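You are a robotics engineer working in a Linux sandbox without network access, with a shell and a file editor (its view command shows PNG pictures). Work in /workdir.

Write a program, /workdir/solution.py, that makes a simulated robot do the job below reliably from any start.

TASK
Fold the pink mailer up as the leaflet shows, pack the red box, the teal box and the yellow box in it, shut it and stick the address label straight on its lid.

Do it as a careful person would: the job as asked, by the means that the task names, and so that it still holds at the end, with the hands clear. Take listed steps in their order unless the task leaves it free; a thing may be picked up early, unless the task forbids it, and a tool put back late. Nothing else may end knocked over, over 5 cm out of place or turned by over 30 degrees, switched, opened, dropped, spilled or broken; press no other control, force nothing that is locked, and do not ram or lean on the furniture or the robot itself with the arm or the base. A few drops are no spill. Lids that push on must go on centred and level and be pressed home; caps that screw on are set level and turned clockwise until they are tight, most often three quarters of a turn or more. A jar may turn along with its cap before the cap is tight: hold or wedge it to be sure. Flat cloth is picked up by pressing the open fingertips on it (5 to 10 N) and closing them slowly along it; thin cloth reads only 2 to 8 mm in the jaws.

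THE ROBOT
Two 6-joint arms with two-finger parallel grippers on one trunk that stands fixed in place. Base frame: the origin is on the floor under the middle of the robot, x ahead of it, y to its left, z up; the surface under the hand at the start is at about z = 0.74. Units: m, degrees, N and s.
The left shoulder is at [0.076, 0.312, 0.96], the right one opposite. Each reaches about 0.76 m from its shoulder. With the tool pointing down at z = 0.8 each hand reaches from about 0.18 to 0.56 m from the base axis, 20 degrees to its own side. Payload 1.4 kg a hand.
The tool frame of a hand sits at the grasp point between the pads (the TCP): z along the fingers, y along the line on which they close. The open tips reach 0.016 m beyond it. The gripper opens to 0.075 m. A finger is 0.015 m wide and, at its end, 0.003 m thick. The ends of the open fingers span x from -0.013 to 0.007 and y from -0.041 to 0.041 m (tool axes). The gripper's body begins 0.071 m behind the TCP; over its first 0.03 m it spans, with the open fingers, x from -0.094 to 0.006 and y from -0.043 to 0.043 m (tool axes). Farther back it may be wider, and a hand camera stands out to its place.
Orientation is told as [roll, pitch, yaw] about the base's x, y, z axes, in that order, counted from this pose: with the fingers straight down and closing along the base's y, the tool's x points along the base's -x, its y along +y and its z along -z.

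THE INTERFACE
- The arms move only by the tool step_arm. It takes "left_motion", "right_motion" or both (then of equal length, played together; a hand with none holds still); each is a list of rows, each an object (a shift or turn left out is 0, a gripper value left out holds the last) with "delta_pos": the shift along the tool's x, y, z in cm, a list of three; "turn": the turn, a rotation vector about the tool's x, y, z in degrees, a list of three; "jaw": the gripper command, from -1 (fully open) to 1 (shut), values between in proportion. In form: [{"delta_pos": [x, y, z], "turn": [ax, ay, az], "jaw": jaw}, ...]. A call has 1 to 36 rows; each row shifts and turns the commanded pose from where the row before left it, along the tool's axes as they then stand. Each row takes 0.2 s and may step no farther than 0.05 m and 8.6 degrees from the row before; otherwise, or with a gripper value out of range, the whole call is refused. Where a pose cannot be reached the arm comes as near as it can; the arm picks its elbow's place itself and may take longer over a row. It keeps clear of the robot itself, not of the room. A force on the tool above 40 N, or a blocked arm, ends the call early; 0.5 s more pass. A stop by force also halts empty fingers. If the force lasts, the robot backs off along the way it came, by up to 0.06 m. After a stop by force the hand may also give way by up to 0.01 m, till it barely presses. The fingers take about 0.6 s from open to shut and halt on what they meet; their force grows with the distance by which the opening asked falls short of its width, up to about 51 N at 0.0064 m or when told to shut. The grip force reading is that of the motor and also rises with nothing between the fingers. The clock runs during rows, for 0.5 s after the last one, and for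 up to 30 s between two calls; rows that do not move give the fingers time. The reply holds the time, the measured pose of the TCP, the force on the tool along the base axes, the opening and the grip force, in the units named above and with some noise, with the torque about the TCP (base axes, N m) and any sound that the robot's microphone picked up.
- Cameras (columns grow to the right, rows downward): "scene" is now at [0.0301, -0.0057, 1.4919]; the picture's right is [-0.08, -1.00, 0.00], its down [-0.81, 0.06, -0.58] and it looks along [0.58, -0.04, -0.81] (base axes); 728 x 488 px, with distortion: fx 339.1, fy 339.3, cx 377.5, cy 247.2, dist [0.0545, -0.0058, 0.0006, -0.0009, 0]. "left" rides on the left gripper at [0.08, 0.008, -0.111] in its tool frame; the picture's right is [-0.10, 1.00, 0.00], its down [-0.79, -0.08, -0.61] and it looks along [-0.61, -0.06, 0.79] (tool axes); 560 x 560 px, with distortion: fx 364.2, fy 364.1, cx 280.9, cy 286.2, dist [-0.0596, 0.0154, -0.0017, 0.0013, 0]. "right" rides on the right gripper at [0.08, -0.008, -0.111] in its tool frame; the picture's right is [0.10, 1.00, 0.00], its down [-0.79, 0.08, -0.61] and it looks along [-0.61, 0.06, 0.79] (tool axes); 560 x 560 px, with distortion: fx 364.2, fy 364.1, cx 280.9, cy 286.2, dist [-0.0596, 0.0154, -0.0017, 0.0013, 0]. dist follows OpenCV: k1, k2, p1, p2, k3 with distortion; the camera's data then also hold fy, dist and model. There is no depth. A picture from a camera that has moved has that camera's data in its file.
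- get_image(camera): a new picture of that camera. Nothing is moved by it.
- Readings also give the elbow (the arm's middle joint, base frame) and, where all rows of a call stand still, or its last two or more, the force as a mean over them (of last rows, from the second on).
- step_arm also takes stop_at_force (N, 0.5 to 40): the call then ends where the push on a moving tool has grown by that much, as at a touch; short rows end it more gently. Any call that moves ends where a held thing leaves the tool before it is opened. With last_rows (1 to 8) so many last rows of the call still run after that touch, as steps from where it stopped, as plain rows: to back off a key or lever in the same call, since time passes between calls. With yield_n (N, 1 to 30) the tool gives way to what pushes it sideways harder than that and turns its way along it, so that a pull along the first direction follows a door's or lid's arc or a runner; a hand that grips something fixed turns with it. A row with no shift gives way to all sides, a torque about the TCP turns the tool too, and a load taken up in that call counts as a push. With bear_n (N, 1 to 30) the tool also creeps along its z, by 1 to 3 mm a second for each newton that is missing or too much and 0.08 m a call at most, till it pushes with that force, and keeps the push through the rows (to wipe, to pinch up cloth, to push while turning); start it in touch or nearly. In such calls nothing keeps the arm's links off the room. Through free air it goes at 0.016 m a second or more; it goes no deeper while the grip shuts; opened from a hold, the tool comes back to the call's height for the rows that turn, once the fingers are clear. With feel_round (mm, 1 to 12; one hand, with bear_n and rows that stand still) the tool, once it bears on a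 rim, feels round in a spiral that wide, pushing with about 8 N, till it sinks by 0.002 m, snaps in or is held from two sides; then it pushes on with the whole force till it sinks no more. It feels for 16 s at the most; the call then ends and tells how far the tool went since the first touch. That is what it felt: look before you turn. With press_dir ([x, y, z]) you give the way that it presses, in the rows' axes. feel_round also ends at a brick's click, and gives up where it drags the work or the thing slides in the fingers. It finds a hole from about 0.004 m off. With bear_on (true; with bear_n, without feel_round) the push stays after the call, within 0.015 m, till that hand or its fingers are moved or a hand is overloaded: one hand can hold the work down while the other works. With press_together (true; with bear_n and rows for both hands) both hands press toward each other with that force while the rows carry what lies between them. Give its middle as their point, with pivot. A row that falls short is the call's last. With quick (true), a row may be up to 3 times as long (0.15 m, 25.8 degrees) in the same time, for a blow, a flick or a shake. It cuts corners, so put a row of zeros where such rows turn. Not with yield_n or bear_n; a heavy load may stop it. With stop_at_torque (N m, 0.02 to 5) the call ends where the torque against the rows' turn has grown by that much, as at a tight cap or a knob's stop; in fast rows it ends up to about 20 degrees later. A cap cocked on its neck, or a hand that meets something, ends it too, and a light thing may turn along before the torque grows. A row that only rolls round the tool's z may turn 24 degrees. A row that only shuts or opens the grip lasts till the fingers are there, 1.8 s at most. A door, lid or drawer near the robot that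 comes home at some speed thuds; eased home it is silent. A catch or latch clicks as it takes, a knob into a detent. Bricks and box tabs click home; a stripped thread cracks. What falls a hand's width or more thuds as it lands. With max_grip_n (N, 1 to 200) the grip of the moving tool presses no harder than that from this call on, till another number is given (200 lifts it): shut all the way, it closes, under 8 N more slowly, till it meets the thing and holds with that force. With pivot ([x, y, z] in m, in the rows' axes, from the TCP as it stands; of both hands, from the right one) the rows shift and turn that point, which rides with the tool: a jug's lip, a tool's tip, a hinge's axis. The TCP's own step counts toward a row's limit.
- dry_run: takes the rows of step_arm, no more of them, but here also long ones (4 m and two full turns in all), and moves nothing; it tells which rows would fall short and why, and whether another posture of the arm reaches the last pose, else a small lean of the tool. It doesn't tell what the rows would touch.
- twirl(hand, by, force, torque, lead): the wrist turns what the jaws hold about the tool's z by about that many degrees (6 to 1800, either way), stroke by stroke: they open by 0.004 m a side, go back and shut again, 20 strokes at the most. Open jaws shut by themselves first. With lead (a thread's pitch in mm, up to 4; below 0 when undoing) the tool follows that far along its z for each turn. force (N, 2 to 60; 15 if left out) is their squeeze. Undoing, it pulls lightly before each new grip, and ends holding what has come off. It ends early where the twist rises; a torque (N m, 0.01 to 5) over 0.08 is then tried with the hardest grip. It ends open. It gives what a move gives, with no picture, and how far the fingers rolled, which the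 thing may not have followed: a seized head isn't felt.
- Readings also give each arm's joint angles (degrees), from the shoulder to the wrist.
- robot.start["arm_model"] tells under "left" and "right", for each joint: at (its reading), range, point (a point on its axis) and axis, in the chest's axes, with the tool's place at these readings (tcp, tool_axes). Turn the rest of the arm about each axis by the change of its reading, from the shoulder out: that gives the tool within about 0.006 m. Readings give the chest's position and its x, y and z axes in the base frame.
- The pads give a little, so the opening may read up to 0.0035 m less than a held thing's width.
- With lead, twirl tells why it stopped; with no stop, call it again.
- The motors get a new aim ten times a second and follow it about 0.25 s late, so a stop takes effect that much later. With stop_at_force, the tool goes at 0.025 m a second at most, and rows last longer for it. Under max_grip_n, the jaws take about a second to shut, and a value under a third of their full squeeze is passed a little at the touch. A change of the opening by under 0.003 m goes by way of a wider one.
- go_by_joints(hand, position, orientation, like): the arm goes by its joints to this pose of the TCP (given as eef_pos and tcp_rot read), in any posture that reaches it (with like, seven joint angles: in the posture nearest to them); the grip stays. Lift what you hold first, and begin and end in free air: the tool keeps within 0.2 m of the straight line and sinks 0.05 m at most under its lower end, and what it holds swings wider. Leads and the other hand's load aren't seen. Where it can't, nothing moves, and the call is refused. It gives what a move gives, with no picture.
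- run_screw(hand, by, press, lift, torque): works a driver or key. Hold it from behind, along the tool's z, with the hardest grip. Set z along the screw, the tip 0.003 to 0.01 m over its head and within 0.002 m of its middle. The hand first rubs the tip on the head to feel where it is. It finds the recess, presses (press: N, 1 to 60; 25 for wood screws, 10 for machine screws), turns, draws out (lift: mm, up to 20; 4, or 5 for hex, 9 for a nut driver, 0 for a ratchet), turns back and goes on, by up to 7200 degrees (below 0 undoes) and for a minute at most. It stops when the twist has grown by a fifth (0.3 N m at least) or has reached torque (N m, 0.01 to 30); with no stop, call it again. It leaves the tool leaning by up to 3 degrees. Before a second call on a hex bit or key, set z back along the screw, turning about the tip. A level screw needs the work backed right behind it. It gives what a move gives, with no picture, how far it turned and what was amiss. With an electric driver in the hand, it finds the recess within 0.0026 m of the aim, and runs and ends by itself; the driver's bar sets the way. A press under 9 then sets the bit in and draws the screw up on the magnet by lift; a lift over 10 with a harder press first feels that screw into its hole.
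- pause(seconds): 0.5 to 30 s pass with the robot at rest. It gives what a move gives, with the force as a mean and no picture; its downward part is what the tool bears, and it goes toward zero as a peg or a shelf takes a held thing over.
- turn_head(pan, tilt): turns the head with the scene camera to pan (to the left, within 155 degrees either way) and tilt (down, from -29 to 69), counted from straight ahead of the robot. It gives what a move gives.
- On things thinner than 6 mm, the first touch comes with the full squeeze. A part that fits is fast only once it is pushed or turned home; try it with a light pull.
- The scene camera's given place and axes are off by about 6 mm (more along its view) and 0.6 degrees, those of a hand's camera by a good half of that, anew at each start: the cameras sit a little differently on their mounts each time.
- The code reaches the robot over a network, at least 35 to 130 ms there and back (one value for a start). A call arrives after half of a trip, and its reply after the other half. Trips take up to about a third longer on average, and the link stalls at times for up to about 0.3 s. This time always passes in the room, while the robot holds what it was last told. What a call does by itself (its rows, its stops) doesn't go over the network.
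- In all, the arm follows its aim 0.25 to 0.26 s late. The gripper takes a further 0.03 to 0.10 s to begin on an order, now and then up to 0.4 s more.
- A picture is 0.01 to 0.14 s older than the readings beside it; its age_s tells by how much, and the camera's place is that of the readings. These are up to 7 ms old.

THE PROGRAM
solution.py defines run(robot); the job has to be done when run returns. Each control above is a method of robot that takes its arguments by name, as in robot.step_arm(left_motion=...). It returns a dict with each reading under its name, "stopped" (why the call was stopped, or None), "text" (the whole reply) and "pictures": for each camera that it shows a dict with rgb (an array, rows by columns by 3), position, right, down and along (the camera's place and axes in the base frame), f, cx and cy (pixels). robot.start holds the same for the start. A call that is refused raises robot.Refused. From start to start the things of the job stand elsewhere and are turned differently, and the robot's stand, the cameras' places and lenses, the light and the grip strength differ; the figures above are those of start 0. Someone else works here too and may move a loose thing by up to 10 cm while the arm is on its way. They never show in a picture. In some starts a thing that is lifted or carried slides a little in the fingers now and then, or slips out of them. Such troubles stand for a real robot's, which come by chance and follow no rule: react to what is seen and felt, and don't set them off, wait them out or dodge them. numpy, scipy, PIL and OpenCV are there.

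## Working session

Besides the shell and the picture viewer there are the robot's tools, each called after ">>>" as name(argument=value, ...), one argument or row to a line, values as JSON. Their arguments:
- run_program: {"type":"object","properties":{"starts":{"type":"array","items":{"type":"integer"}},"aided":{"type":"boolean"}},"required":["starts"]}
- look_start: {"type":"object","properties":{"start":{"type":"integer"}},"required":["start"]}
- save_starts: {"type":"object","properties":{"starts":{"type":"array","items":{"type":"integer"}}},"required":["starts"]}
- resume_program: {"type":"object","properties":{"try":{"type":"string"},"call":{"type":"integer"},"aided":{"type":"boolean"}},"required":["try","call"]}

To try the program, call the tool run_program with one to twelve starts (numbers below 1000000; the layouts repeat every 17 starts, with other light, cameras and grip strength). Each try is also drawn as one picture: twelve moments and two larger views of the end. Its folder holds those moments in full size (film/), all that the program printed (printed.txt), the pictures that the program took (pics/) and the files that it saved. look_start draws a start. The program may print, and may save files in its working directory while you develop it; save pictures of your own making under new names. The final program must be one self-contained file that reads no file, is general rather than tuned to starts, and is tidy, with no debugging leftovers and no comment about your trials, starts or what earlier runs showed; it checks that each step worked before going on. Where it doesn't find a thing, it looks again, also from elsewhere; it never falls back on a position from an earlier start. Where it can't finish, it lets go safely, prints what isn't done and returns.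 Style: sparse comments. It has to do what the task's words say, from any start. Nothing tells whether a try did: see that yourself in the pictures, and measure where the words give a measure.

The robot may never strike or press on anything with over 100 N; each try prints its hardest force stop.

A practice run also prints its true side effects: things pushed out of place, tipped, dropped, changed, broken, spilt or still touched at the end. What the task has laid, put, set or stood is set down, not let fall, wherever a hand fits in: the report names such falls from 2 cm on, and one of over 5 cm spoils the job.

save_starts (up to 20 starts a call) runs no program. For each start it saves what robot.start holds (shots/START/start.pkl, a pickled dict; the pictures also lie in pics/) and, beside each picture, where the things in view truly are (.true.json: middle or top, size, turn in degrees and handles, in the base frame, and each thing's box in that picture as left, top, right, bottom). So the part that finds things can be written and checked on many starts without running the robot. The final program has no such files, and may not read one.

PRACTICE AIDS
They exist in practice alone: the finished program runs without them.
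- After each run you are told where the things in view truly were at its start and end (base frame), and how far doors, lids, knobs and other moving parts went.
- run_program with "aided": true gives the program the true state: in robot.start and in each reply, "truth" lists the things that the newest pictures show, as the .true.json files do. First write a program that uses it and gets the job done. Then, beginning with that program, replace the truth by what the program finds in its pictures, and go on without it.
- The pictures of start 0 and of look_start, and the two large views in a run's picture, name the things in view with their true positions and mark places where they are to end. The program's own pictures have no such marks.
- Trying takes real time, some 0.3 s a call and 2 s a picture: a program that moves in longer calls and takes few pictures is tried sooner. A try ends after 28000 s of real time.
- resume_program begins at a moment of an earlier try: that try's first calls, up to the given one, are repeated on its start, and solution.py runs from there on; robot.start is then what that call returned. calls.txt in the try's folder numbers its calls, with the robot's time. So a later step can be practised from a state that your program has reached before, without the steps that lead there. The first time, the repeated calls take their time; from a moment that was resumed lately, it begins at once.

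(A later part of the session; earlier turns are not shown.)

```bash
cd /workdir; cat src/k_shut.py src/l_label.py src/m_run.py dbg.py sm.py
```

```text
def at_lid(v, r, n, opening, slope=93):
    """A hand that straddles the open lid from the side, its front finger n mm before the lid."""
    Q = turn(Y, 90 - slope)
    return (*[58, 0, 62] + Q @ [opening * 500 - n, v, r], Q @ tool(-90, 0, 55), opening)


WING = [(165, 75, -20, 0.03), (120, 60, -15, 0.03), (118, 60, 15, 0.05), (106, 60, 36, 0.06), (88, 60, 44, 0.052), (68, 60, 40, 0.043), (55, 60, 30, 0.033)]


def wing_job(rig, side):
    slope = min(93, rig.mailer['back'] + rig.mailer['lid'])
    return side_job(rig, side, [at_lid(*p, slope) for p in WING[:2]] + [at_lid(*p) for p in WING[2:]])


def wing(rig, side):
    """Pushes a wing over and squeezes it flat on the lid, from where it springs back to a right angle."""
    work, hold = arrange(rig, wing_job(rig, side), wing_job(rig, -side))
    m, name = work.frame, SIDES[side] + 'wing'
    take(hold)
    m.reach(work.points[0])
    check(rig, m.arm)
    rig.expect({name: 85, 'lid': 92 - rig.mailer['back']}, {name: 45}, {name: 0})
    m.go(work.points[1], speed=0.08, free=True)
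    for p in pushing(work.points[2:], 0.7):
        m.go(p, speed=0.06, tag='wing')
    m.go((*at_lid(55, 60, 0, SHUT), FREE), speed=0.06, wait=3, tag='flat')
    m.go(at_lid(55, 60, 30, 0.06), at_lid(120, 65, 35, 0.07), at_lid(175, 80, 35, 0.07), speed=0.06, tag='off')
    let_go(hold)


def on_lid(open_by, r, flap=0, d=0):
    """A point r mm along the lid and d mm on along its flap."""
    x, _, z = arc(r, open_by) + arc(d, open_by - flap)
    return 55 - x, 0, 63 + z


def fork(tilt, back=0, push=FREE):
    """One fingertip behind the back wall, the other above the lid, which is then about 12 degrees less open than the tilt."""
    x, _, z = arc(37.5, tilt)
    return 58 + back - x, 0, 45 + z, (-90, tilt, 0), OPEN, push


def cam(x, z, ahead=0, nod=40):
    """Both open fingers, the edges on their heel's side upright."""
    return x, 0, z, (0, 0, 0, nod), 0.07, (ahead, 0, 0)


LOWER = [(115, 0, 205, (-90, 50, 0), SHUT)] + [(*on_lid(deg, r), (-90, lean, 0)) for deg, r, lean in (
    (97, 150, 50), (85, 150, 50), (71, 150, 48), (57, 140, 42), (45, 115, 35), (33, 95, 28), (20, 85, 20), (6, 85, 15))]
CREASE = [cam(-125, 125), cam(-100, 100), cam(-98, 62), cam(-94, 43, 0.7), cam(-79, 30, 2), cam(-104, 27)]
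EDGE = [(cam(x, z, ahead), tilt) for x, z, ahead, tilt in ((-125, 58, 0, 25), (-110, 58, 0.7, 26), (-96, 58, 2, 34), (-72, 63, 2.8, 46), (-50, 72, 3, 51))]
CLOSED = {'back': 90.5, 'lid': 90.5, 'flap': 88, 'Lwing': 90, 'Rwing': 90}


def shut_job(rig):
    return [ways(rig, [(0, 0, 0)], CREASE + [p for p, _ in EDGE])[::2], ways(rig, [(0, 0, 0)], LOWER + [fork(60, 20), fork(30)], alone=len(LOWER))]


def shut(rig):
    if not covered(rig):
        with suppress(Trouble):
            arrange(rig, label_job(rig), shut_job(rig))
    work, hold = arrange(rig, shut_job(rig), label_job(rig))
    m, back = work.frame, hold.frame
    back.reach(LOWER[0])
    check(rig, back.arm)
    back.go(LOWER[1], speed=0.08, free=True)
    back.go(*LOWER[2:], speed=0.08, tag='lower')
    back.go(LOWER[-3], (20, 0, 160, (-90, 45, 0)), free=True, tag='off')
    rig.mailer.update(lid=133 - rig.mailer['back'])
    rig.loose.update(['lid', 'flap'])
    m.reach(CREASE[0])
    look(rig, m.arm)
    back.go(fork(60, 20), free=True)
    look(rig, back.arm)
    back.go(fork(56, 2), fork(40), fork(25, 0, (0, 0, -1)), speed=0.06, tag='fork')
    for p in CREASE[1:]:
        m.go(p, speed=0.08, tag='crease')
    m.go(cam(-125, 35), EDGE[0][0], free=True, tag='away')
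    for p, tilt in EDGE[1:]:
        rig.move({m.arm: m.path([p]), back.arm: back.path([fork(tilt, 0, (-p[5][0], 0, -0.5))])}, speed=0.06, tag='edge')
        note('      back', back.tip(), back.local(back.arm.aim()[0]))
    rig.view(m.arm)
    for tilt, force in ((40, 2), (30, 3), (30, 5), (30, 7), (30, 9)):
        back.go(fork(tilt, 0, (-1.5, 0, -force)), speed=0.06, tag='down')
        p, R = back.arm.pose()
        height = max(back.local(p + R @ Y * s * OPEN / 2)[2] for s in (1, -1))
        note('      front', m.tip(), height)
        if height < 91:
            break
    rig.view(m.arm)
    rig.move({m.arm: m.path([cam(-95, 78)]), back.arm: back.path([fork(28, 2, (0, 0, -2))])}, speed=0.06, tag='out')
    back.go(fork(14, 3, (0, 0, -6)), speed=0.06, tag='home')
    back.go(fork(20, 5), (40, 0, 130), speed=0.06, tag='off')
    rig.fix({**CLOSED, 'lid': 48, 'flap': 58})
    m.go(CREASE[0], free=True)
    if look(rig, m.arm, [{'lid': CLOSED['lid'], 'flap': CLOSED['flap']}, {'lid': 70, 'flap': 70}, {'lid': 48, 'flap': 58}]) and rig.mailer['lid'] > 84:
        rig.fix(CLOSED)
        rig.done.add('shut')


FEEDER, SPOT = 75, -22
LABEL = np.array([0.04, 0.025, 0])
BORDERS = [(np.linspace(a, b, 14) * LABEL, n) for a, b, n in (
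    ((1, -0.8, 0), (1, 0.8, 0), X), ((-0.9, 1, 0), (0.9, 1, 0), Y), ((-0.9, -1, 0), (0.9, -1, 0), -Y), ((-1, -0.8, 0), (-1, 0.8, 0), -X))]


def see_label(view, near, reach, swing, height, slope=0):
    """The place of the label, within `reach` and `swing` of a place, or None."""
    light = cv2.morphologyEx(view.log[..., 1], cv2.MORPH_CLOSE, np.ones((3, 3), np.uint8))

    def pixels(P, places):
        return view.project(spread(P @ turn(Y, slope).T + (TABLE + height / 1000) * Z, places)[0])

    def contrast(places, d):
        uv = pixels(np.vstack([P + s * d * n for s in (-1, 1) for P, n in BORDERS]), places)
        (inner, outer), seen = view.sample(light, uv).reshape(-1, 2, 4, 14).swapaxes(0, 1), view.open_at(uv).reshape(-1, 2, 4, 14).all(1)
        return (np.minimum(inner - outer, 1) * seen).sum(-1) / np.maximum(seen.sum(-1), 5)
    offs = np.arange(-reach, reach + 0.001, 0.005)
    places = near + corners(offs, offs, (0,))
    places = places[view.sample(light, pixels(corners((-0.02, 0.02), (-0.015, 0.015), (0,)), places)).max(1) > view.white[1] - 0.6]
    if not len(places):
        return None
    scores = {a: contrast(places + a * Z, 0.005)[:, :3].min(1) for a in range(-swing, swing + 1, 8)}
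    a = max(scores, key=lambda a: scores[a].max())
    place = places[scores[a].argmax()] + a * Z
    for d in (0.004, 0.0025, 0.0015, 0.001):
        tries = place + corners(*np.outer([d, d, 1300 * d], np.linspace(-1, 1, 9)))
        score = contrast(tries, d).sum(1)
        place = np.average(tries, 0, np.exp(30 * (score - score.max())))
    note('   label', place * [1000, 1000, 1], contrast(place[None], 0.003)[0] * 10)
    return dict(zip('xya', place)) if contrast(place[None], 0.003)[0, :3].min() > 0.2 else None


def by_end(x, z, slope, opening, back=0):
    """Fingers above and below the label, pointing along it and downward by `slope`."""
    dx, _, dz = arc(back, slope)
    return x - dx, 0, z + dz, (-90, slope - 90, 0), opening


def take_label(rig):
    """Grips the end that juts out from the feeder, and peels the label off."""
    arm = rig.right
    label = find(rig, arm, lambda view: see_label(view, np.array([0.42, -0.38, 0]), 0.27, 64, FEEDER), 'label')
    Frame(rig, arm, thing=label).reach((-35, 0, FEEDER + 50, (0, 0, 0, 18), OPEN))
    label = see_label(rig.view(arm), place_of(label), 0.03, 16, FEEDER)
    if not label:
        raise Trouble('the label is not where it was seen')
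    m = Frame(rig, arm, thing=label)
    grips = [Way(m, [by_end(-26, FEEDER + 2, slope, 0.036, 45), by_end(-26, FEEDER + 2, slope, 0.036), by_end(-26, FEEDER + 70, slope, SHUT)])
             for slope in range(20, 61, 5)]
    before, at, up = max(grips, key=lambda way: min(way.margin(place_of(label)[None], 2)[0], 7)).points
    note('   slope', 90 + at[3][1])
    m.reach(before)
    m.go(at, speed=0.05, free=True)
    m.go((*at[:4], SHUT), wait=3)
    m.go(up, speed=0.04, free=True, tag='peeled')
    arm.load = 0.07


HOVER = by_end(-23, LID + 32, 12, SHUT)


def dab(u, heading, lean=15):
    hand = heading, lean, 0
    return [(u, 0, LID + 7, hand, SHUT, FREE), (u, 0, LID - 1, None, None, (0, 0, -5)), (u, 0, LID - 1), (u, 0, LID + 7, None, None, FREE)]


def label_job(rig):
    return [ways(rig, [(0, SPOT, 0)], [HOVER, by_end(-25, LID + 5, 18, SHUT), by_end(-80, LID + 9, 18, SHUT)], [rig.right]),
            [way for heading in (-90, -125) for way in ways(
                rig, [(0, SPOT, 0)], [dab(-40, heading)[0], (80, 0, LID + 55, (heading, 30, 0), SHUT), dab(0, heading, 30)[0]], [rig.left], 1)]]


def line_up(rig, m):
    """Holds the label over its place, and gives the frame in which the hand must go down to lay it there."""
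    goal = np.array([*m.pose()[0][:2], rig.mailer['a']])
    lay = Frame(rig, m.arm, flip=m.flip, thing=dict(zip('xya', goal)))
    for _ in range(3):
        lay.go(HOVER, speed=0.05, free=True)
        held = see_label(rig.view(), goal, 0.025, 16, lay.tip()[2] - 8, 17)
        note(goods())
        if not held:
            m.arm.load = 0
            raise Trouble('the label is not in the hand')
        off = place_of(held) - goal
        note('   off', off * [1000, 1000, 1])
        lay.thing = dict(zip('xya', place_of(lay.thing) - off))
        if norm(off * [1000, 1000, 2]) < 4.5:
            break
    return lay


def stick_label(rig):
    """One hand lays the label on the lid, the other pins it and then presses it down from its middle outwards."""
    work, press = arrange(rig, label_job(rig), least=-2 if rig.right.load else 4)
    m, p, beside = work.frame, press.frame, press.points[1]
    heading = beside[3][0]
    if not m.arm.load:
        take_label(rig)
        look(rig)
    m.reach(by_end(-23, LID + 55, 12, SHUT))
    check(rig)
    lay = line_up(rig, m)
    p.reach(beside)
    lay.go(HOVER, by_end(-23, LID + 18, 14, SHUT), by_end(-24, LID + 6, 18, SHUT), speed=0.04, tag='lay')
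    note(goods())
    p.go((20, 0, LID + 25), dab(20, heading, 30)[0], free=True)
    for u in (20, 10):
        p.go(*dab(u, heading, 30), speed=0.05)
    p.go(*dab(0, heading, 30)[:3], speed=0.05, tag='dab')
    lay.go(by_end(-24, LID + 10, 18, 0.01), by_end(-24, LID + 10, 18, 0.01), by_end(-70, LID + 10, 18, 0.01), speed=0.03, tag='out')
    m.arm.load = 0
    lay.go(by_end(-130, LID + 50, 25, 0.01))
    p.go(dab(0, heading, 30)[3], dab(0, heading)[0], speed=0.05, free=True)
    note(TRUTH.get('address label'), goods())
    for u in (*range(2, 40, 5), *range(-2, -40, -5)):
        p.go(*dab(u, heading)[:3], speed=0.05, tag='dab')
        p.go(dab(u, heading)[3], speed=0.05)
    p.go(beside, free=True)
    note(TRUTH.get('address label'), goods())
    rig.view(p.arm)
    overlook(rig)
    stuck = see_label(rig.view(), np.array([*m.pose()[0][:2], rig.mailer['a']]), 0.025, 16, LID)
    if stuck: note('   stuck', m.local(np.array([stuck['x'], stuck['y'], TABLE])), stuck['a'] - rig.mailer['a'], goods())
    if not stuck or abs(stuck['a'] - rig.mailer['a']) > 6:
        raise Hopeless('the label does not lie straight on the lid')
    rig.done.add('label')


def prepare(rig):
    rig.call('turn_head', pan=0, tilt=60)
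    park(rig, *rig.arms)
    find_blank(rig)
    rig.done.add('found')


def tune(rig, arm):
    before = place_of(rig.mailer)
    calibrate(rig, arm)
    overlook(rig)
    if norm((place_of(rig.mailer) - before) * [1000, 1000, 3]) < 3:
        rig.done.add(arm.name)


def agenda(rig):
    """The steps in their order: what each is, whether it is done, and the call that does it."""
    def bent(*names):
        return min(rig.mailer.get(name, 0) for name in names)
    sides = ((1, 'L', 'left'), (-1, 'R', 'right'))
    return [('find the mailer', 'found' in rig.done, prepare),
            *[(f'calibrate the {arm.name} arm', arm.name in rig.done, tune, arm) for arm in rig.arms],
            ('raise the front edge', bent('front') > 11, raise_edge, 'front'),
            ('fold the front wall', bent('front') > (66 if bent('back') < 20 else 42), front_wall),
            ('raise the tuck flap', bent('flap') > 11 or bent('back') > 20, raise_edge, 'flap'),
            ('fold the back wall', bent('back') > 64, back_wall),
            *[(f'fold the {side} ears in', bent(n + 'front ear', n + 'back ear') > 50, ears, s) for s, n, side in sides],
            *[step for s, n, side in sides[::-1] for step in (
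                (f'roll the {side} wall', bent(n + 'outer') > 75, side_wall, s), (f'lock the {side} wall', ('seated', s) in rig.done, seat, s))],
            *[(f'pack the {name} box', name in rig.done, pack, name) for name in GOODS],
            *[(f'fold the {side} wing', bent(n + 'wing') > 72, wing, s) for s, n, side in sides],
            ('shut the lid', 'shut' in rig.done, shut),
            ('stick the label on', 'label' in rig.done, stick_label)]


def work(rig):
    tries = Counter()
    while True:
        left = [step for step in agenda(rig) if not step[1]]
        if not left or tries[left[0][0]] == 6:
            return [step[0] for step in left]
        name, _, act, *args = left[0]
        rig.tries = tries[name]
        tries[name] += 1
        note('--', name, rig.tries or '')
        try:
            act(rig, *args)
            if act not in (prepare, tune):
                overlook(rig)
            mark(rig, name)
        except Trouble as trouble:
            note('TROUBLE', trouble, mtruth(), angles())
            withdraw(rig)
            with suppress(Trouble):
                overlook(rig)
            if isinstance(trouble, Hopeless):
                tries[name] = 6
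            if sum(tries.values()) - len(tries) > GIVE_UP: return [name]


import pickle, sys
np.set_printoptions(precision=1, suppress=True, linewidth=250)
TRUTH = {}
SAVED, WAS = {}, {}
LAST = [None]
def fmt(x):
    if isinstance(x, (float, np.floating)): return f'{x:.2f}'.rstrip('0').rstrip('.')
    if isinstance(x, np.ndarray): return '[' + ' '.join(f'{v:.1f}'.replace('-0.0', '0').replace('.0', '') for v in x.ravel()) + ']'
    return str(x)
def note(*a):
    with open('log.txt', 'a') as f: print(*map(fmt, a), file=f)
def short(n): return 'LID' if n == 'lid' else ''.join(w[0] for w in (n[0] + ' ' + n[1:] if n[0] in 'LR' else n).split()).upper()
def angles(): return ' '.join(f"{short(n)}{t['now']:.0f}{'' if t['fresh'] else '?'}" for n, t in sorted(TRUTH.items()) if 'now' in t and abs(t['now']) > 1.5 and t['fresh'] and (short(n) in ('LID', 'TF', 'BW') or abs(t['now'] - 90) > 2.6))
def mtruth():
    m = TRUTH.get('pink mailer')
    return '' if m is None else f"M{m['centre'][0]*1000:.0f},{m['centre'][1]*1000:.0f},{wrap(m['yaw']+90):.0f}" + (f"/{m['tilt']:.0f}" if m['tilt'] > 0.5 else '')
def goods():
    m = TRUTH.get('pink mailer')
    if not m: return ''
    Q = turn(Z, m['yaw'] + 90)
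    if not m['fresh'] and TRUTH.get('lid', {}).get('now', 0) > 85: m = dict(m, centre=TRUTH['lid']['centre'])
    return ' '.join(f"{n[0]}{fmt(((np.array(t['centre']) - [*m['centre'][:2], TABLE]) @ Q * 1000).round())}{wrap(t['yaw'] - m['yaw']):.0f}/{t['tilt']:.0f}{'' if t['fresh'] else '?'}" for n in ('teal box', 'yellow box', 'red box', 'address label') for t in [TRUTH.get(n)] if t)
_call, _move = Rig.call, Rig.move
def call(self, name, **args):
    r = _call(self, name, **args); self.calls = getattr(self, 'calls', 0) + 1; self.clock = r.get('clock', getattr(self, 'clock', 0))
    LAST[0] = r
    for t in TRUTH.values(): t['fresh'] = False
    for t in r.get('truth', []):
        if 'centre' not in t: continue
        was = WAS.setdefault(t['name'], t['centre'])
        if 'mailer' not in t['name'] and norm(np.subtract(was, t['centre'])) > (0.04 if 'cloth' in t['name'] else 0.004) and not (t['name'].split()[0] in GOODS and 'box' in t['name'] and (self.left.load or t['centre'][2] > 0.765 or norm(np.subtract(t['centre'][:2], place_of(self.mailer)[:2])) < 0.15)) and not ('address' in t['name'] and 'shut' in self.done):
            note('   ** moved', t['name'], np.subtract(t['centre'], was) * 1000); WAS[t['name']] = t['centre']
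    for t in r.get('truth', []): TRUTH[t['name'].replace('pink mailer ', '')] = dict(t, fresh=True)
    known = ('clock', 'left_', 'right_', 'chest', 'head pan', 'left joints allow', 'right joints allow', 'stops so far')
    x = [l[:170] for l in r.get('text', '').split('\n') if not l.startswith(known)]
    if name == 'step_arm' and x: note('   >>', x)
    return r
def move(self, paths, speed=0.15, spin=30, tag=None, **k):
    for arm, path in paths.items():
        arm.point = k.get('point', TIP)
        m = min(arm.room(p + R @ (TIP - arm.point), R) for p, R, *_ in arm.steps(path, speed, spin))
        if m < 1: note('!! room', arm.name, round(m), tag)
    ok = _move(self, paths, speed, spin, **k)
    if tag:
        f = Frame(self, None); A = f.pose()[1]
        note(f'{tag:8s}', *[x for arm in list(paths)[:1] for x in (arm.name[0], 'c', f.local(arm.aim()[0]).round(), 'd', ((arm.pose()[0] - arm.aim()[0]) @ A * 1000).round(), 'w', round(arm.width * 1000, 1), 'F', (arm.force @ A).round())], '|', mtruth(), angles())
    return ok
_view = Rig.view
def view(self, arm=None):
    v = _view(self, arm); self.nview = getattr(self, 'nview', 0) + 1
    d = {k: x for k, x in v.__dict__.items() if k not in ('rgb', 'log', 'red', 'hidden')}
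    d.update(rgb=cv2.imencode('.png', v.rgb)[1], hidden=cv2.imencode('.png', v.hidden)[1], state=dict(self.mailer), truth=dict(TRUTH), cam=arm.name if arm else 'scene', hands=[(a.pose(), a.width) for a in self.arms])
    pickle.dump(d, open(f'v{self.nview:03d}.pkl', 'wb')); return v
Rig.call, Rig.move, Rig.view = call, move, view
def mark(rig, name):
    SAVED[rig.clock] = pickle.dumps((name, {k: v.__dict__ if k == 'table' else v for k, v in rig.__dict__.items() if k not in ('robot', 'arms', 'left', 'right')}, [a.__dict__ for a in rig.arms]))
    pickle.dump(SAVED, open('state.pkl', 'wb')); note(f'== {name}: call {rig.calls} t {rig.clock} view {rig.nview}', mtruth(), angles(), goods() if rig.done & set(GOODS) else '')
def restore(rig):
    if 'STATE' not in globals(): return None
    st = pickle.loads(STATE); k = min(st, key=lambda t: abs(t - rig.robot.start['clock']))
    if rig.robot.start['clock'] < 0.5: return None
    assert abs(k - rig.robot.start['clock']) < 0.7, (list(st), rig.robot.start['clock'])
    name, d, arms = pickle.loads(st[k]); rig.__dict__.update(d); rig.table = Table.__new__(Table); rig.table.__dict__.update(d['table']); SAVED.update({t: v for t, v in st.items() if t <= k})
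    for a, x in zip(rig.arms, arms): a.lost = False; a.__dict__.update(x)
    note('resumed after', name); return name
import sys,glob,re
for d in sorted(glob.glob(f'/workdir/runs/{sys.argv[1]}*'),key=lambda d:int(d.split('start')[1])):
    out=[];step='';n=0
    try: L=open(d+'/log.txt').read().split('\n')
    except OSError: continue
    for i,l in enumerate(L,1):
        if l.startswith('--'):
            w=l.split()[1:]; again=w[-1].isdigit(); step=' '.join(x for x in w if x!='the')
            if again: out.append(f'{i}:AGAIN {step}')
        elif l.startswith('TROUBLE'): out.append(f'{i}:[{step}] {l[8:110]}')
        elif l.startswith('!!') and not (l.startswith('!! route') and float(l.split()[-1])<15): out.append(f'{i}:{l[3:40]}')
        elif '** moved' in l: out.append(f'{i}:{l.strip()[3:60]}')
        elif '>>' in l and 'click' not in l and 'stopped in row' not in l: out.append(f'{i}:{l.strip()[4:90]}')
    last=[l for l in L if l.startswith('==')]
    print(d.split('_')[1], f"carry{sum(l.startswith('carry') for l in L)} drag{sum(l.startswith('drag ') for l in L)} lines{len(L)}", last[-1][2:150] if last else '', '\n    '+' ; '.join(out))
```

```bash
cd /workdir; ls runs | tail -26 | tr '\n' ' '; ls runs/090*start0 2>/dev/null | head -20; ls runs/090* -d | head -3; tail -60 solution.py | cut -c1-220
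```

```text
087_start11 088_start0 088_start1 088_start11 089_start0 089_start1 089_start10 089_start13 089_start15 089_start2 089_start3 089_start4 089_start5 089_start6 089_start7 089_start8 090_start0 090_start1 090_start10 090_start13 090_start15 090_start4 090_start5 090_start6 090_start7 090_start8 calls.txt
exp.txt
film
film.png
log.txt
pics
printed.txt
solution.py
v001.pkl
v002.pkl
v003.pkl
v004.pkl
v005.pkl
v006.pkl
v007.pkl
v008.pkl
v009.pkl
v010.pkl
v011.pkl
v012.pkl
runs/090_start0
runs/090_start1
runs/090_start10
def view(self, arm=None):
    v = _view(self, arm); self.nview = getattr(self, 'nview', 0) + 1
    d = {k: x for k, x in v.__dict__.items() if k not in ('rgb', 'log', 'red', 'hidden')}
    d.update(rgb=cv2.imencode('.png', v.rgb)[1], hidden=cv2.imencode('.png', v.hidden)[1], state=dict(self.mailer), truth=dict(TRUTH), cam=arm.name if arm else 'scene', hands=[(a.pose(), a.width) for a in self.arms])
    pickle.dump(d, open(f'v{self.nview:03d}.pkl', 'wb')); return v
Rig.call, Rig.move, Rig.view = call, move, view
def mark(rig, name):
    SAVED[rig.clock] = pickle.dumps((name, {k: v.__dict__ if k == 'table' else v for k, v in rig.__dict__.items() if k not in ('robot', 'arms', 'left', 'right')}, [a.__dict__ for a in rig.arms]))
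    pickle.dump(SAVED, open('state.pkl', 'wb')); note(f'== {name}: call {rig.calls} t {rig.clock} view {rig.nview}', mtruth(), angles(), goods() if rig.done & set(GOODS) else '')
def restore(rig):
    if 'STATE' not in globals(): return None
    st = pickle.loads(STATE); k = min(st, key=lambda t: abs(t - rig.robot.start['clock']))
    if rig.robot.start['clock'] < 0.5: return None
    assert abs(k - rig.robot.start['clock']) < 0.7, (list(st), rig.robot.start['clock'])
    name, d, arms = pickle.loads(st[k]); rig.__dict__.update(d); rig.table = Table.__new__(Table); rig.table.__dict__.update(d['table']); SAVED.update({t: v for t, v in st.items() if t <= k})
    for a, x in zip(rig.arms, arms): a.lost = False; a.__dict__.update(x)
    note('resumed after', name); return name
def run(robot):
    rig = Rig(robot)
    prepare(rig)
    rnd = np.random.RandomState(int(abs(rig.mailer['x'] * 1e6)))
    job = pinch_job(rig, 'front')
    sc = margins(job, place_of(rig.mailer)[None])[0][:, 0]
    way = job[0][int(np.argmax(sc))]
    note('margin', sc.max(), way.arm.name)
    calibrate(rig, way.arm); overlook(rig)
    m, arm, length = way.frame, way.arm, 61.5
    fw = lambda: round(TRUTH['front wall']['now'], 1) if TRUTH['front wall']['fresh'] else -9
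    m.reach((27, 0, 40, (90, 1.5, 0), OPEN))
    for trial in range(14):
        last = trial == 13
        f = dict(P=rnd.choice([19, 29]), lean=rnd.choice([0.5, 3.5]), nod=rnd.choice([-10, 0, 0, 10]), gap=rnd.choice([3, 7]), sq=rnd.choice([16, 30]),
                 grip=rnd.choice([6, 13, 22]), P2=rnd.choice([16, 27]), spin=rnd.choice([15, 42]))
        if last: f = dict(P=27, lean=2.5, nod=0, gap=5, sq=24, grip=13, P2=25, spin=42)
        rest = fw()
        try:
            x = length - 37.5 + f['gap']
            hand = (90, f['lean'], 0, f['nod'])
            m.go((x, 0, 40, hand, OPEN), free=True, max_grip_n=200)
            look(rig, arm)
            m.go((x, 0, 20), (x, 0, 9), speed=0.05, free=True)
            m.go(*bearing_on(x, 0, -1, f['P']), speed=0.04)
            M0 = np.array(TRUTH['pink mailer']['centre']); t0 = m.tip()
            m.go((x, 0, -1, None, length / 1000 - 0.012), wait=3, max_grip_n=int(f['sq']))
            w = [arm.width * 1000]; t1 = m.tip(); a = [fw()]
            moved = (np.array(TRUTH['pink mailer']['centre']) - M0) @ m.pose()[1][:, 0] * 1000
            inner = TIP + Y * m.flip * arm.width / 2
            x = t1[0] - arm.width * 500
            m.go((x, 0, 0, (90, -40 if last else -9, 0, f['nod']), None, (0, 0, -int(f['P2']))), spin=f['spin'], max_grip_n=int(f['grip']), point=inner)
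            w.append(arm.width * 1000); a.append(fw())
            for k in range(0 if last else 3):
                if a[-1] < 4 + rest: break
                m.go((x, 0, 0), wait=3, point=inner)
                w.append(arm.width * 1000); a.append(fw())
            print('T', trial, *[f'{k}={v}' for k, v in f.items()], f'rest={rest} moved={moved:.1f} outer={t1[0] + w[0] / 2 - t0[0] - 37.5:.1f} z={t1[2]:.1f}', 'w', *np.round(w, 1), 'a', *a, file=open('exp.txt', 'a'))
            x, _, z = m.local(arm.aim()[0] + arm.aim()[1] @ (TIP - arm.point))
            m.go((x, 0, z, None, arm.width, FREE), (x + 4, 0, z + 12, None, OPEN), (x + 4, 0, 40))
        except Stop as e:
            print('S', trial, f, e, file=open('exp.txt', 'a'))
            m.go((27, 0, 40, None, OPEN, FREE), free=True)
```

```bash
cd /workdir; python3 sm.py 089 | cut -c1-900; cat ed.py t.py | head -60
```

```text
start0 carry6 drag2 lines267  roll the right wall: call 416 t 660.8 view 81 M441,-42,5 LBE78 LFE84 LOW8 RFE77 RWT96  
    25:AGAIN raise front edge 1 ; 68:AGAIN raise tuck flap 1 ; 112:route right 22 ; 137:route right 17.93 ; 170:AGAIN roll right wall 1 ; 187:AGAIN roll right wall 2 ; 213:AGAIN roll right wall 3 ; 230:AGAIN roll right wall 4 ; 247:AGAIN roll right wall 5
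start1 carry0 drag1 lines75  raise the front edge: call 126 t 218.3 view 38 M374,-122,-40   
    25:AGAIN raise front edge 1 ; 35:AGAIN raise front edge 2 ; 45:AGAIN raise front edge 3 ; 55:AGAIN raise front edge 4 ; 65:AGAIN raise front edge 5
start2 carry8 drag3 lines293  roll the right wall: call 452 t 733.3 view 84 M506,-2,18 LBE81 LFE81 LOW6  
    29:AGAIN raise front edge 1 ; 43:AGAIN raise front edge 2 ; 53:AGAIN raise front edge 3 ; 93:AGAIN raise tuck flap 1 ; 129:room left -1 gone ; 204:AGAIN roll right wall 1 ; 209:[roll right wall 1] the fingers missed the card M474,-10,11/1 FW85 LBE82 LFE81 LOW6 RBE76 RFE82 RIW64 ROW44 RWT50 ; 211:AGAIN roll right wall 2 ; 236:AGAIN roll right wall 3 ; 255:AGAIN roll right wall 4 ; 274:AGAIN roll right wall 5
start3 carry7 drag3 lines96  fold the front wall: call 110 t 164.6 view 34 M432,-281,102 FW74 LFE-4  
    30:AGAIN raise front edge 1 ; 47:room left -2 None ; 49:room left -1 None ; 56:room right -3 back ; 69:[raise tuck flap] no hand can take the mailer by its front wall M549,-220,157 LFE-4 ; 71:AGAIN raise tuck flap 1 ; 74:[raise tuck flap 1] no hand can take the mailer by its front wall M549,-220,157 LFE-4 ; 76:AGAIN raise tuck flap 2 ; 79:[raise tuck flap 2] no hand can take the mailer by its front wall M549,-220,157 LFE-4 ; 81:AGAIN raise tuck flap 3 ; 84:[raise tuck flap 3] no hand can take the mailer by its front wall M549,-220,157 LFE-4 ; 86:AGAIN raise tuck flap 4 ; 89:[raise tuck flap 4] no hand can take the mailer by its front wall M549,-220,157 LFE-4 ; 91:AGAIN raise tuck flap 5 ; 94:[raise tuck flap 5] no hand can take the mailer by its front wall M549,-220,157 LFE-4
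start4 carry3 drag2 lines114  fold the front wall: call 139 t 230.6 view 39 M376,-46,29   
    14:moved red box [-1 -12 0] ; 15:moved teal box [0 -8 0] ; 17:moved purple gift board [0 -8 0] ; 32:AGAIN raise front edge 1 ; 42:AGAIN raise front edge 2 ; 52:AGAIN raise front edge 3 ; 64:room left 1 None ; 72:room left -1 None ; 75:AGAIN fold front wall 1 ; 86:AGAIN fold front wall 2 ; 94:[fold front wall 2] the mailer is out of sight or out of shape M412,-60,28  ; 102:[raise tuck flap] the mailer has moved M412,-60,28 FW50 ; 105:AGAIN raise tuck flap 1 ; 111:[raise tuck flap 1] the fingers missed the card M412,-60,28 FW44
start5 carry0 drag0 lines72  raise the front edge: call 120 t 198.9 view 37 M409,-170,-21   
    21:AGAIN raise front edge 1 ; 31:AGAIN raise front edge 2 ; 42:AGAIN raise front edge 3 ; 52:AGAIN raise front edge 4 ; 62:AGAIN raise front edge 5
start6 carry7 drag4 lines248  fold the left ears in: call 366 t 649.3 view 85 M370,-181,0 FW73 LID-13 RBE-28  
    4:room left 1 None ; 30:AGAIN raise front edge 1 ; 44:AGAIN raise front edge 2 ; 54:AGAIN raise front edge 3 ; 68:AGAIN raise front edge 4 ; 106:AGAIN raise tuck flap 1 ; 159:AGAIN fold left ears in 1 ; 176:AGAIN fold left ears in 2 ; 194:AGAIN fold left ears in 3 ; 212:AGAIN fold left ears in 4 ; 230:AGAIN fold left ears in 5
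start7 carry4 drag3 lines209  fold the right ears in: call 266 t 433.8 view 60 M443,-162,-29 FW74 RBE85 RFE79  
    4:room left -1 None ; 30:AGAIN raise front edge 1 ; 40:AGAIN raise front edge 2 ; 54:AGAIN raise front edge 3 ; 64:AGAIN raise front edge 4 ; 103:AGAIN raise tuck flap 1 ; 114:AGAIN raise tuck flap 2 ; 206:[roll right wall] the mailer is out of sight or out of shape M217,-412,-21/26 BW75 FW80 LBE77 LFE83 LID-9 RIW124 RWT35
start8 carry7 drag1 lines154  raise the tuck flap: call 147 t 237.0 view 46 M413,-55,-69 FW66 TF21  
    25:AGAIN raise front edge 1 ; 64:AGAIN fold front wall 1 ; 72:[fold front wall 1] the mailer is out of sight or out of shape M454,-69,-59 FW67 ; 75:AGAIN raise tuck flap 1 ; 92:AGAIN fold front wall 2 ; 100:[fold front wall 2] the mailer is out of sight or out of shape M448,-70,-61 FW67 ; 134:[fold back wall] the mailer is out of sight or out of shape M420,-52,-70 FW52 RBE-16 ; 137:AGAIN fold back wall 1 ; 143:[fold back wall 1] the fingers missed the card M450,9,-85/3 BW142 FW54 LID-2 RBE-8 ROW3 ; 146:AGAIN fold back wall 2 ; 152:[fold back wall 2] the fingers missed the card M442,25,-91 BW73 FW54 LID-3 RBE-12
start10 carry1 drag0 lines160  raise the tuck flap: call 227 t 361.5 view 53 M416,-46,70   
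    21:AGAIN raise front edge 1 ; 28:moved red box [-3 -3 0] ; 32:AGAIN raise front edge 2 ; 54:AGAIN fold front wall 1 ; 65:AGAIN fold front wall 2 ; 76:AGAIN fold front wall 3 ; 92:moved red box [-128 -104 0] ; 93:moved teal box [-92 -61 0] ; 94:moved yellow box [-53 -14 -1] ; 96:moved purple gift board [-92 -61 0] ; 108:AGAIN raise tuck flap 1 ; 118:AGAIN raise tuck flap 2 ; 128:AGAIN raise tuck flap 3 ; 138:AGAIN raise tuck flap 4 ; 149:AGAIN raise tuck flap 5
start13 carry7 drag1 lines284  roll the left wall: call 438 t 684.4 view 85 M412,-142,-31   
    26:AGAIN raise front edge 1 ; 70:AGAIN raise tuck flap 1 ; 182:room left 0 None ; 196:AGAIN roll left wall 1 ; 218:AGAIN roll left wall 2 ; 235:AGAIN roll left wall 3 ; 252:AGAIN roll left wall 4 ; 268:AGAIN roll left wall 5
start15 carry2 drag2 lines146  raise the tuck flap: call 177 t 286.7 view 46 M425,-78,-73 TF22  
    25:AGAIN raise front edge 1 ; 68:AGAIN raise tuck flap 1 ; 86:[fold back wall] the fingers missed the card M426,-83,-74 FW51 RFE-4 TF12 ; 88:AGAIN fold front wall 1 ; 100:AGAIN raise tuck flap 2 ; 110:AGAIN fold back wall 1 ; 134:[fold back wall 1] the mailer is out of sight or out of shape M435,-82,-77 LID-3 RBE-11 RFE-7 ; 137:AGAIN fold back wall 2 ; 143:[fold back wall 2] the fingers missed the card M501,56,-107 BW98 FW63 LBE-11 RBE-11 RFE-7 TF3
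def sub(path, a, b, new):
    s=open(path).read(); i=s.index(a); j=s.index(b, i) if b else len(s); open(path,'w').write(s[:i]+new+s[j:])
def rep(path, a, b):
    s=open(path).read(); assert s.count(a)==1, (path, a, s.count(a)); open(path,'w').write(s.replace(a,b))
A,B,C,D,E,F,G,H,I,J,K,L,M=sorted(__import__('glob').glob('/workdir/src/*.py'))
exec(open('/workdir/plan.py').read())
for s in map(int,sys.argv[1:]):
    rig=layout(s); t=time.time(); out=[]
    out.append(tryjobs(rig,front_job(rig),pinch_job(rig,'front'))); rig.mailer['front']=80
    out.append(tryjobs(rig,back_job(rig),pinch_job(rig,'flap'))); rig.mailer.update(back=80,lid=-3); rig.mailer.update({n+p:80 for n in 'LR' for p in ('front ear','back ear')})
    for j in ((ears_job(rig,1),wall_job(rig,1)),(ears_job(rig,-1),wall_job(rig,-1)),(wall_job(rig,-1),),(wall_job(rig,1),)): out.append(tryjobs(rig,*j))
    rig.mailer.update({n+p:90 for n in 'LR' for p in ('outer','top','inner','front ear','back ear')})
    for j in ([pack_job(rig,n) for n in GOODS],[pack_job(rig,'red')],(wing_job(rig,1),wing_job(rig,-1)),(wing_job(rig,-1),),(label_job(rig),shut_job(rig)),(shut_job(rig),label_job(rig)),(label_job(rig),)): out.append(tryjobs(rig,*j))
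    print(s,' | '.join(out),round(time.time()-t),flush=True)
```

```bash
cd /workdir; sed -n 118,190p runs/089_start0/log.txt | cut -c1-200
```

```text
   look 47 r [-2.7 0 0.1] LBE-18 LFE-0 RBE-15 RFE-5 B84 F6 F77 LID-3 84 0.89 | M399,-75,0 
clamp    r c [-58 -55 32] d [6 2 1] w 1.3 F [-1 1 0] | M401,-73,0 BW81 LFE-6 RBE-15 RFE-4
   look 48 l [6.3 -0.5 -0.4] LBE-16 LFE-0 RBE-15 RFE-5 B82 F6 F77 LID-2 110 0.81 | M401,-73,0 
ear      l c [38 54 7] d [-1 2 1] w 0 F [-1 1 1] | M401,-73,1 BW84 LBE156 LFE-6 RFE-3
back     l c [15 150 85] d [-3 0 -1] w 0 F [1 -1 -1] | M402,-73,1 LBE79 LFE-6 RFE-3
ear      l c [-35 57 34] d [-6 2 2] w 0 F [-1 1 0] | M403,-74,0 BW79 LBE79 LFE167 RBE-15 RFE-3
back     l c [-28 125 100] d [-5 3 1] w 0 F [0 -1 -1] | M403,-74,0 LBE79 LFE85 RFE-3
   look 49 s [0.7 1.2 0.2] LBE80 LFE78 RBE-15 RFE-0 B80 F7 F76 LID-2 351 1 | M403,-74,0 LFE85 RFE-3
== fold the left ears in: call 200 t 329.4 view 49 M403,-74,0 LFE85 RFE-3 
-- fold the right ears in 
goal [455 -40 -10] -0.65 9.92 12
carry left -1 (-58, -45, 32, (90, 0, 0)) 25
   look 50 l [-2.8 -0.5 0] LBE80 LFE78 RBE-14 RFE-2 B81 F7 F77 LID-3 136 0.95 | M403,-74,0 
clamp    l c [-58 45 32] d [0 -2 1] w 1.3 F [-1 0 1] | M398,-73,0 BW78 LBE79 LFE85 RFE-3
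led      l c [3 94 34] d [0 -5 0] w 1.3 F [-2 2 1] | M451,-38,-11/1 BW78 LBE79 LFE85 RFE-3
   look 51 s [-0.9 -3 -0.9] LBE80 LFE78 RBE-15 RFE-3 B79 F7 F76 LID-3 334 1 | M451,-38,-11 
   ways 1 3 10.02
   look 52 l [-2.7 -3.2 0] LBE80 LFE78 RBE-15 RFE-3 B81 F7 F77 LID-4 67 0.87 | M451,-38,-11 
clamp    l c [-58 22 41] d [-1 0 0] w 1.6 F [-2 1 1] | M446,-39,-11/1 BW77 LBE79 LFE85 RFE-3
!! route right 17.93
   look 53 r [1 -0.5 -0.1] LBE80 LFE78 RBE-16 RFE-3 B79 F7 F77 LID-3 67 0.72 | M446,-39,-11/1 
ear      r c [38 -54 7] d [7 2 2] w 0 F [0 0 -1] | M447,-39,-11/1 BW76 LBE79 LFE85 RBE172 RFE-3
back     r c [15 -150 85] d [5 2 1] w 0 F [0 1 -1] | M447,-39,-11/1 LBE79 LFE85 RFE-3
ear      r c [-35 -57 34] d [3 4 4] w 0 F [-1 -1 2] | M447,-39,-11/1 BW76 LBE79 LFE85 RBE87 RFE152
back     r c [-28 -125 100] d [4 1 5] w 0 F [0 0 0] | M447,-39,-11/1 BW76 LBE79 LFE85 RBE87 RFE78
   look 54 s [-2.1 2.9 0.3] LBE80 LFE78 RBE90 RFE78 B78 F7 F77 LID-3 351 1 | M447,-39,-11 LFE85 RFE77
== fold the right ears in: call 224 t 377.1 view 54 M447,-39,-11 LFE85 RFE77 
-- roll the right wall 
goal [455 -40 10] 3.41 13.23 12
carry left -1 (-58, -45, 32, (90, 0, 0)) 25
   look 55 l [-3 -1 0] LBE80 LFE78 RBE90 RFE78 B78 F7 F77 LID-3 119 0.93 | M447,-39,-11 
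clamp    l c [-58 45 32] d [1 -2 2] w 1.3 F [-1 -1 3] | M443,-39,-11 BW76 LBE79 LFE85 RBE87 RFE77
led      l c [-63 28 34] d [-1 2 1] w 1.3 F [-2 1 1] | M448,-31,9 BW76 LBE79 LFE85 RBE87 RFE77
   look 56 s [-2.8 3.7 -0.6] LBE80 LFE78 RBE91 RFE78 B78 F7 F76 LID-3 349 1 | M449,-31,9 
   ways 1 0 12.39
   look 57 l [-2.5 -2.9 0.1] LBE80 LFE78 RBE91 RFE79 B79 F7 F76 LID-3 103 0.94 | M449,-31,9 
clamp    l c [-58 55 32] d [-2 1 -1] w 1.3 F [1 -1 1] | M442,-31,9 BW75 LBE79 LFE84 RFE77
clamp    r c [33 -88 38] d [-2 -3 0] w 2.6 F [-2 1 3] | M443,-33,8 BW75 LBE79 LFE84 RBE84 RFE77
upright  r c [27 -89 32] d [-3 -2 2] w 2.6 F [-3 2 7] | M443,-33,8 BW86 LBE79 LFE84 RBE84 RFE77
off      r c [-18 -100 85] d [-3 -1 -2] w 40.3 F [1 1 -2] | M444,-33,8 LBE79 LFE84 RBE84 RFE77
   look 58 r [-1.3 0.7 -1.4] LBE80 LFE78 RBE91 RFE79 B87 F6 F76 LID-2 142 0.93 | M444,-33,8 
rolled   l c [-58 68 42] d [-2 -1 0] w 1.3 F [1 -1 1] | M441,-27,8/20 BW86 LBE79 LFE84 LOW20
side     r c [-15 -83 40] d [0 -4 -1] w 55 F [1 0 0] | M444,-26,8/1 LBE79 LFE84 LOW8 RBE84 RFE77 RIW10 ROW2 RWT124
side     r c [-16 -81 28] d [2 -5 1] w 36.2 F [0 -2 0] | M444,-26,8/1 LBE79 LFE84 LOW8 RBE87 RFE87 RIW10 ROW7 RWT138
side     r c [-16 -84 8] d [3 -2 5] w 26.6 F [-1 -1 2] | M444,-26,9/1 LBE79 LFE84 LOW8 RBE97 RFE97 RIW9 RWT158
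sq       r c [-16 -88 9] d [5 -1 10] w 14.7 F [1 2 4] | M446,-28,8/2 LBE79 LFE84 LOW7 RIW9 ROW-7 RWT158
sq       r c [-16 -88 9] d [6 -1 10] w 12.5 F [0 3 5] | M446,-29,8/2 LBE79 LFE84 LOW7 RIW9 ROW-8 RWT159
sq       r c [-16 -88 9] d [6 0 12] w 4.8 F [-1 5 5] | M447,-31,8/2 BW85 LBE79 LFE84 LOW7 RIW27 ROW-9 RWT143
sq       r c [-16 -88 9] d [6 1 12] w 8 F [0 1 2] | M447,-30,8/2 BW85 LBE78 LFE84 LOW7 RIW21 ROW-8 RWT149
off      r c [-16 -88 85] d [4 0 4] w 25 F [0 0 -1] | M447,-30,8/2 LBE78 LFE84 LOW7 RFE78 RIW10 RWT96
   look 59 s [2.2 4.2 0] LBE80 LFE78 RBE91 RFE79 RI-31 RO-1 RT-39 B86 F6 F76 LID-2 405 0.98 | M447,-29,8 LBE78 LFE84 LOW7
== roll the right wall: call 263 t 444.3 view 59 M447,-29,8 LBE78 LFE84 LOW7 
-- roll the right wall 1
   ways 1 0 11.16
   look 60 l [-3.1 -3.1 0.1] LBE80 LFE78 RBE91 RFE80 RI-31 RO-1 RT-39 B86 F6 F77 LID-2 105 0.96 | M447,-29,8 
clamp    l c [-58 55 32] d [1 -2 1] w 1.3 F [-1 0 1] | M443,-32,8 BW82 LBE78 LFE84 LOW7 RFE77
   look 61 r [0.3 3.2 0] LBE81 LFE78 RBE91 RFE80 RI-31 RO-2 RT-39 B84 F6 F77 LID-2 93 0.66 | M443,-32,8 
   look 62 s [-0.3 0.5 -0.8] LBE80 LFE78 RBE91 RFE80 RI-32 RO1 RT-40 B84 F6 F77 LID-2 301 0.94 | M443,-32,8 
rolled   l c [-58 68 42] d [0 -2 2] w 1.3 F [0 -1 1] | M442,-27,7/20 BW82 LBE78 LFE84 LOW20 RFE77 RIW10 RWT95
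side     r c [-15 -83 40] d [-4 -5 -4] w 55 F [0 -1 0] | M444,-26,7 LBE78 LFE84 LOW8 RBE87 RFE77 RIW14 RWT125
side     r c [-16 -81 28] d [0 -5 -1] w 35.8 F [-3 0 1] | M444,-26,7 LBE78 LFE84 LOW8 RBE87 RFE83 RIW14 RWT137
side     r c [-16 -84 8] d [3 0 2] w 25.9 F [-4 0 3] | M444,-26,7 BW82 LBE78 LFE84 LOW8 RBE99 RFE100 RIW16 RWT155
sq       r c [-16 -88 9] d [6 1 5] w 13.4 F [2 2 0] | M446,-27,7 BW82 LBE78 LFE84 LOW8 RBE95 RFE95 RIW42 RWT130
sq       r c [-16 -88 9] d [6 0 4] w 9.6 F [1 1 0] | M446,-27,7 BW82 LBE78 LFE84 LOW8 RIW58 RWT115
sq       r c [-16 -88 9] d [6 2 6] w 1.3 F [0 2 2] | M446,-29,7 BW82 LBE78 LFE84 LOW8 RIW61 RWT113
sq       r c [-16 -88 9] d [6 5 5] w 8.3 F [0 1 -1] | M445,-31,7/1 BW82 LBE78 LFE84 LOW8 RFE94 RIW32 ROW-2 RWT96
off      r c [-16 -88 85] d [3 2 3] w 25.3 F [1 0 0] | M445,-31,7/1 LBE78 LFE84 LOW8 RFE78 RIW32 RWT96
   look 63 s [2.7 2 -1.7] LBE80 LFE78 RBE91 RFE80 RI-25 RO-3 RT-44 B83 F7 F77 LID-2 396 0.96 | M446,-30,6 LBE78 LFE84 LOW8
== roll the right wall: call 290 t 481.5 view 63 M446,-30,6 LBE78 LFE84 LOW8 
-- roll the right wall 2
goal [455 -40 10] 8.85 13.23 12
carry right -1 (-58, -45, 32, (-90, 0, 0)) 25
   look 64 r [0.2 0.8 0.4] LBE79 LFE78 RBE91 RFE80 RI-25 RO-3 RT-44 B83 F7 F77 LID-3 54 0.71 | M446,-30,6 
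```

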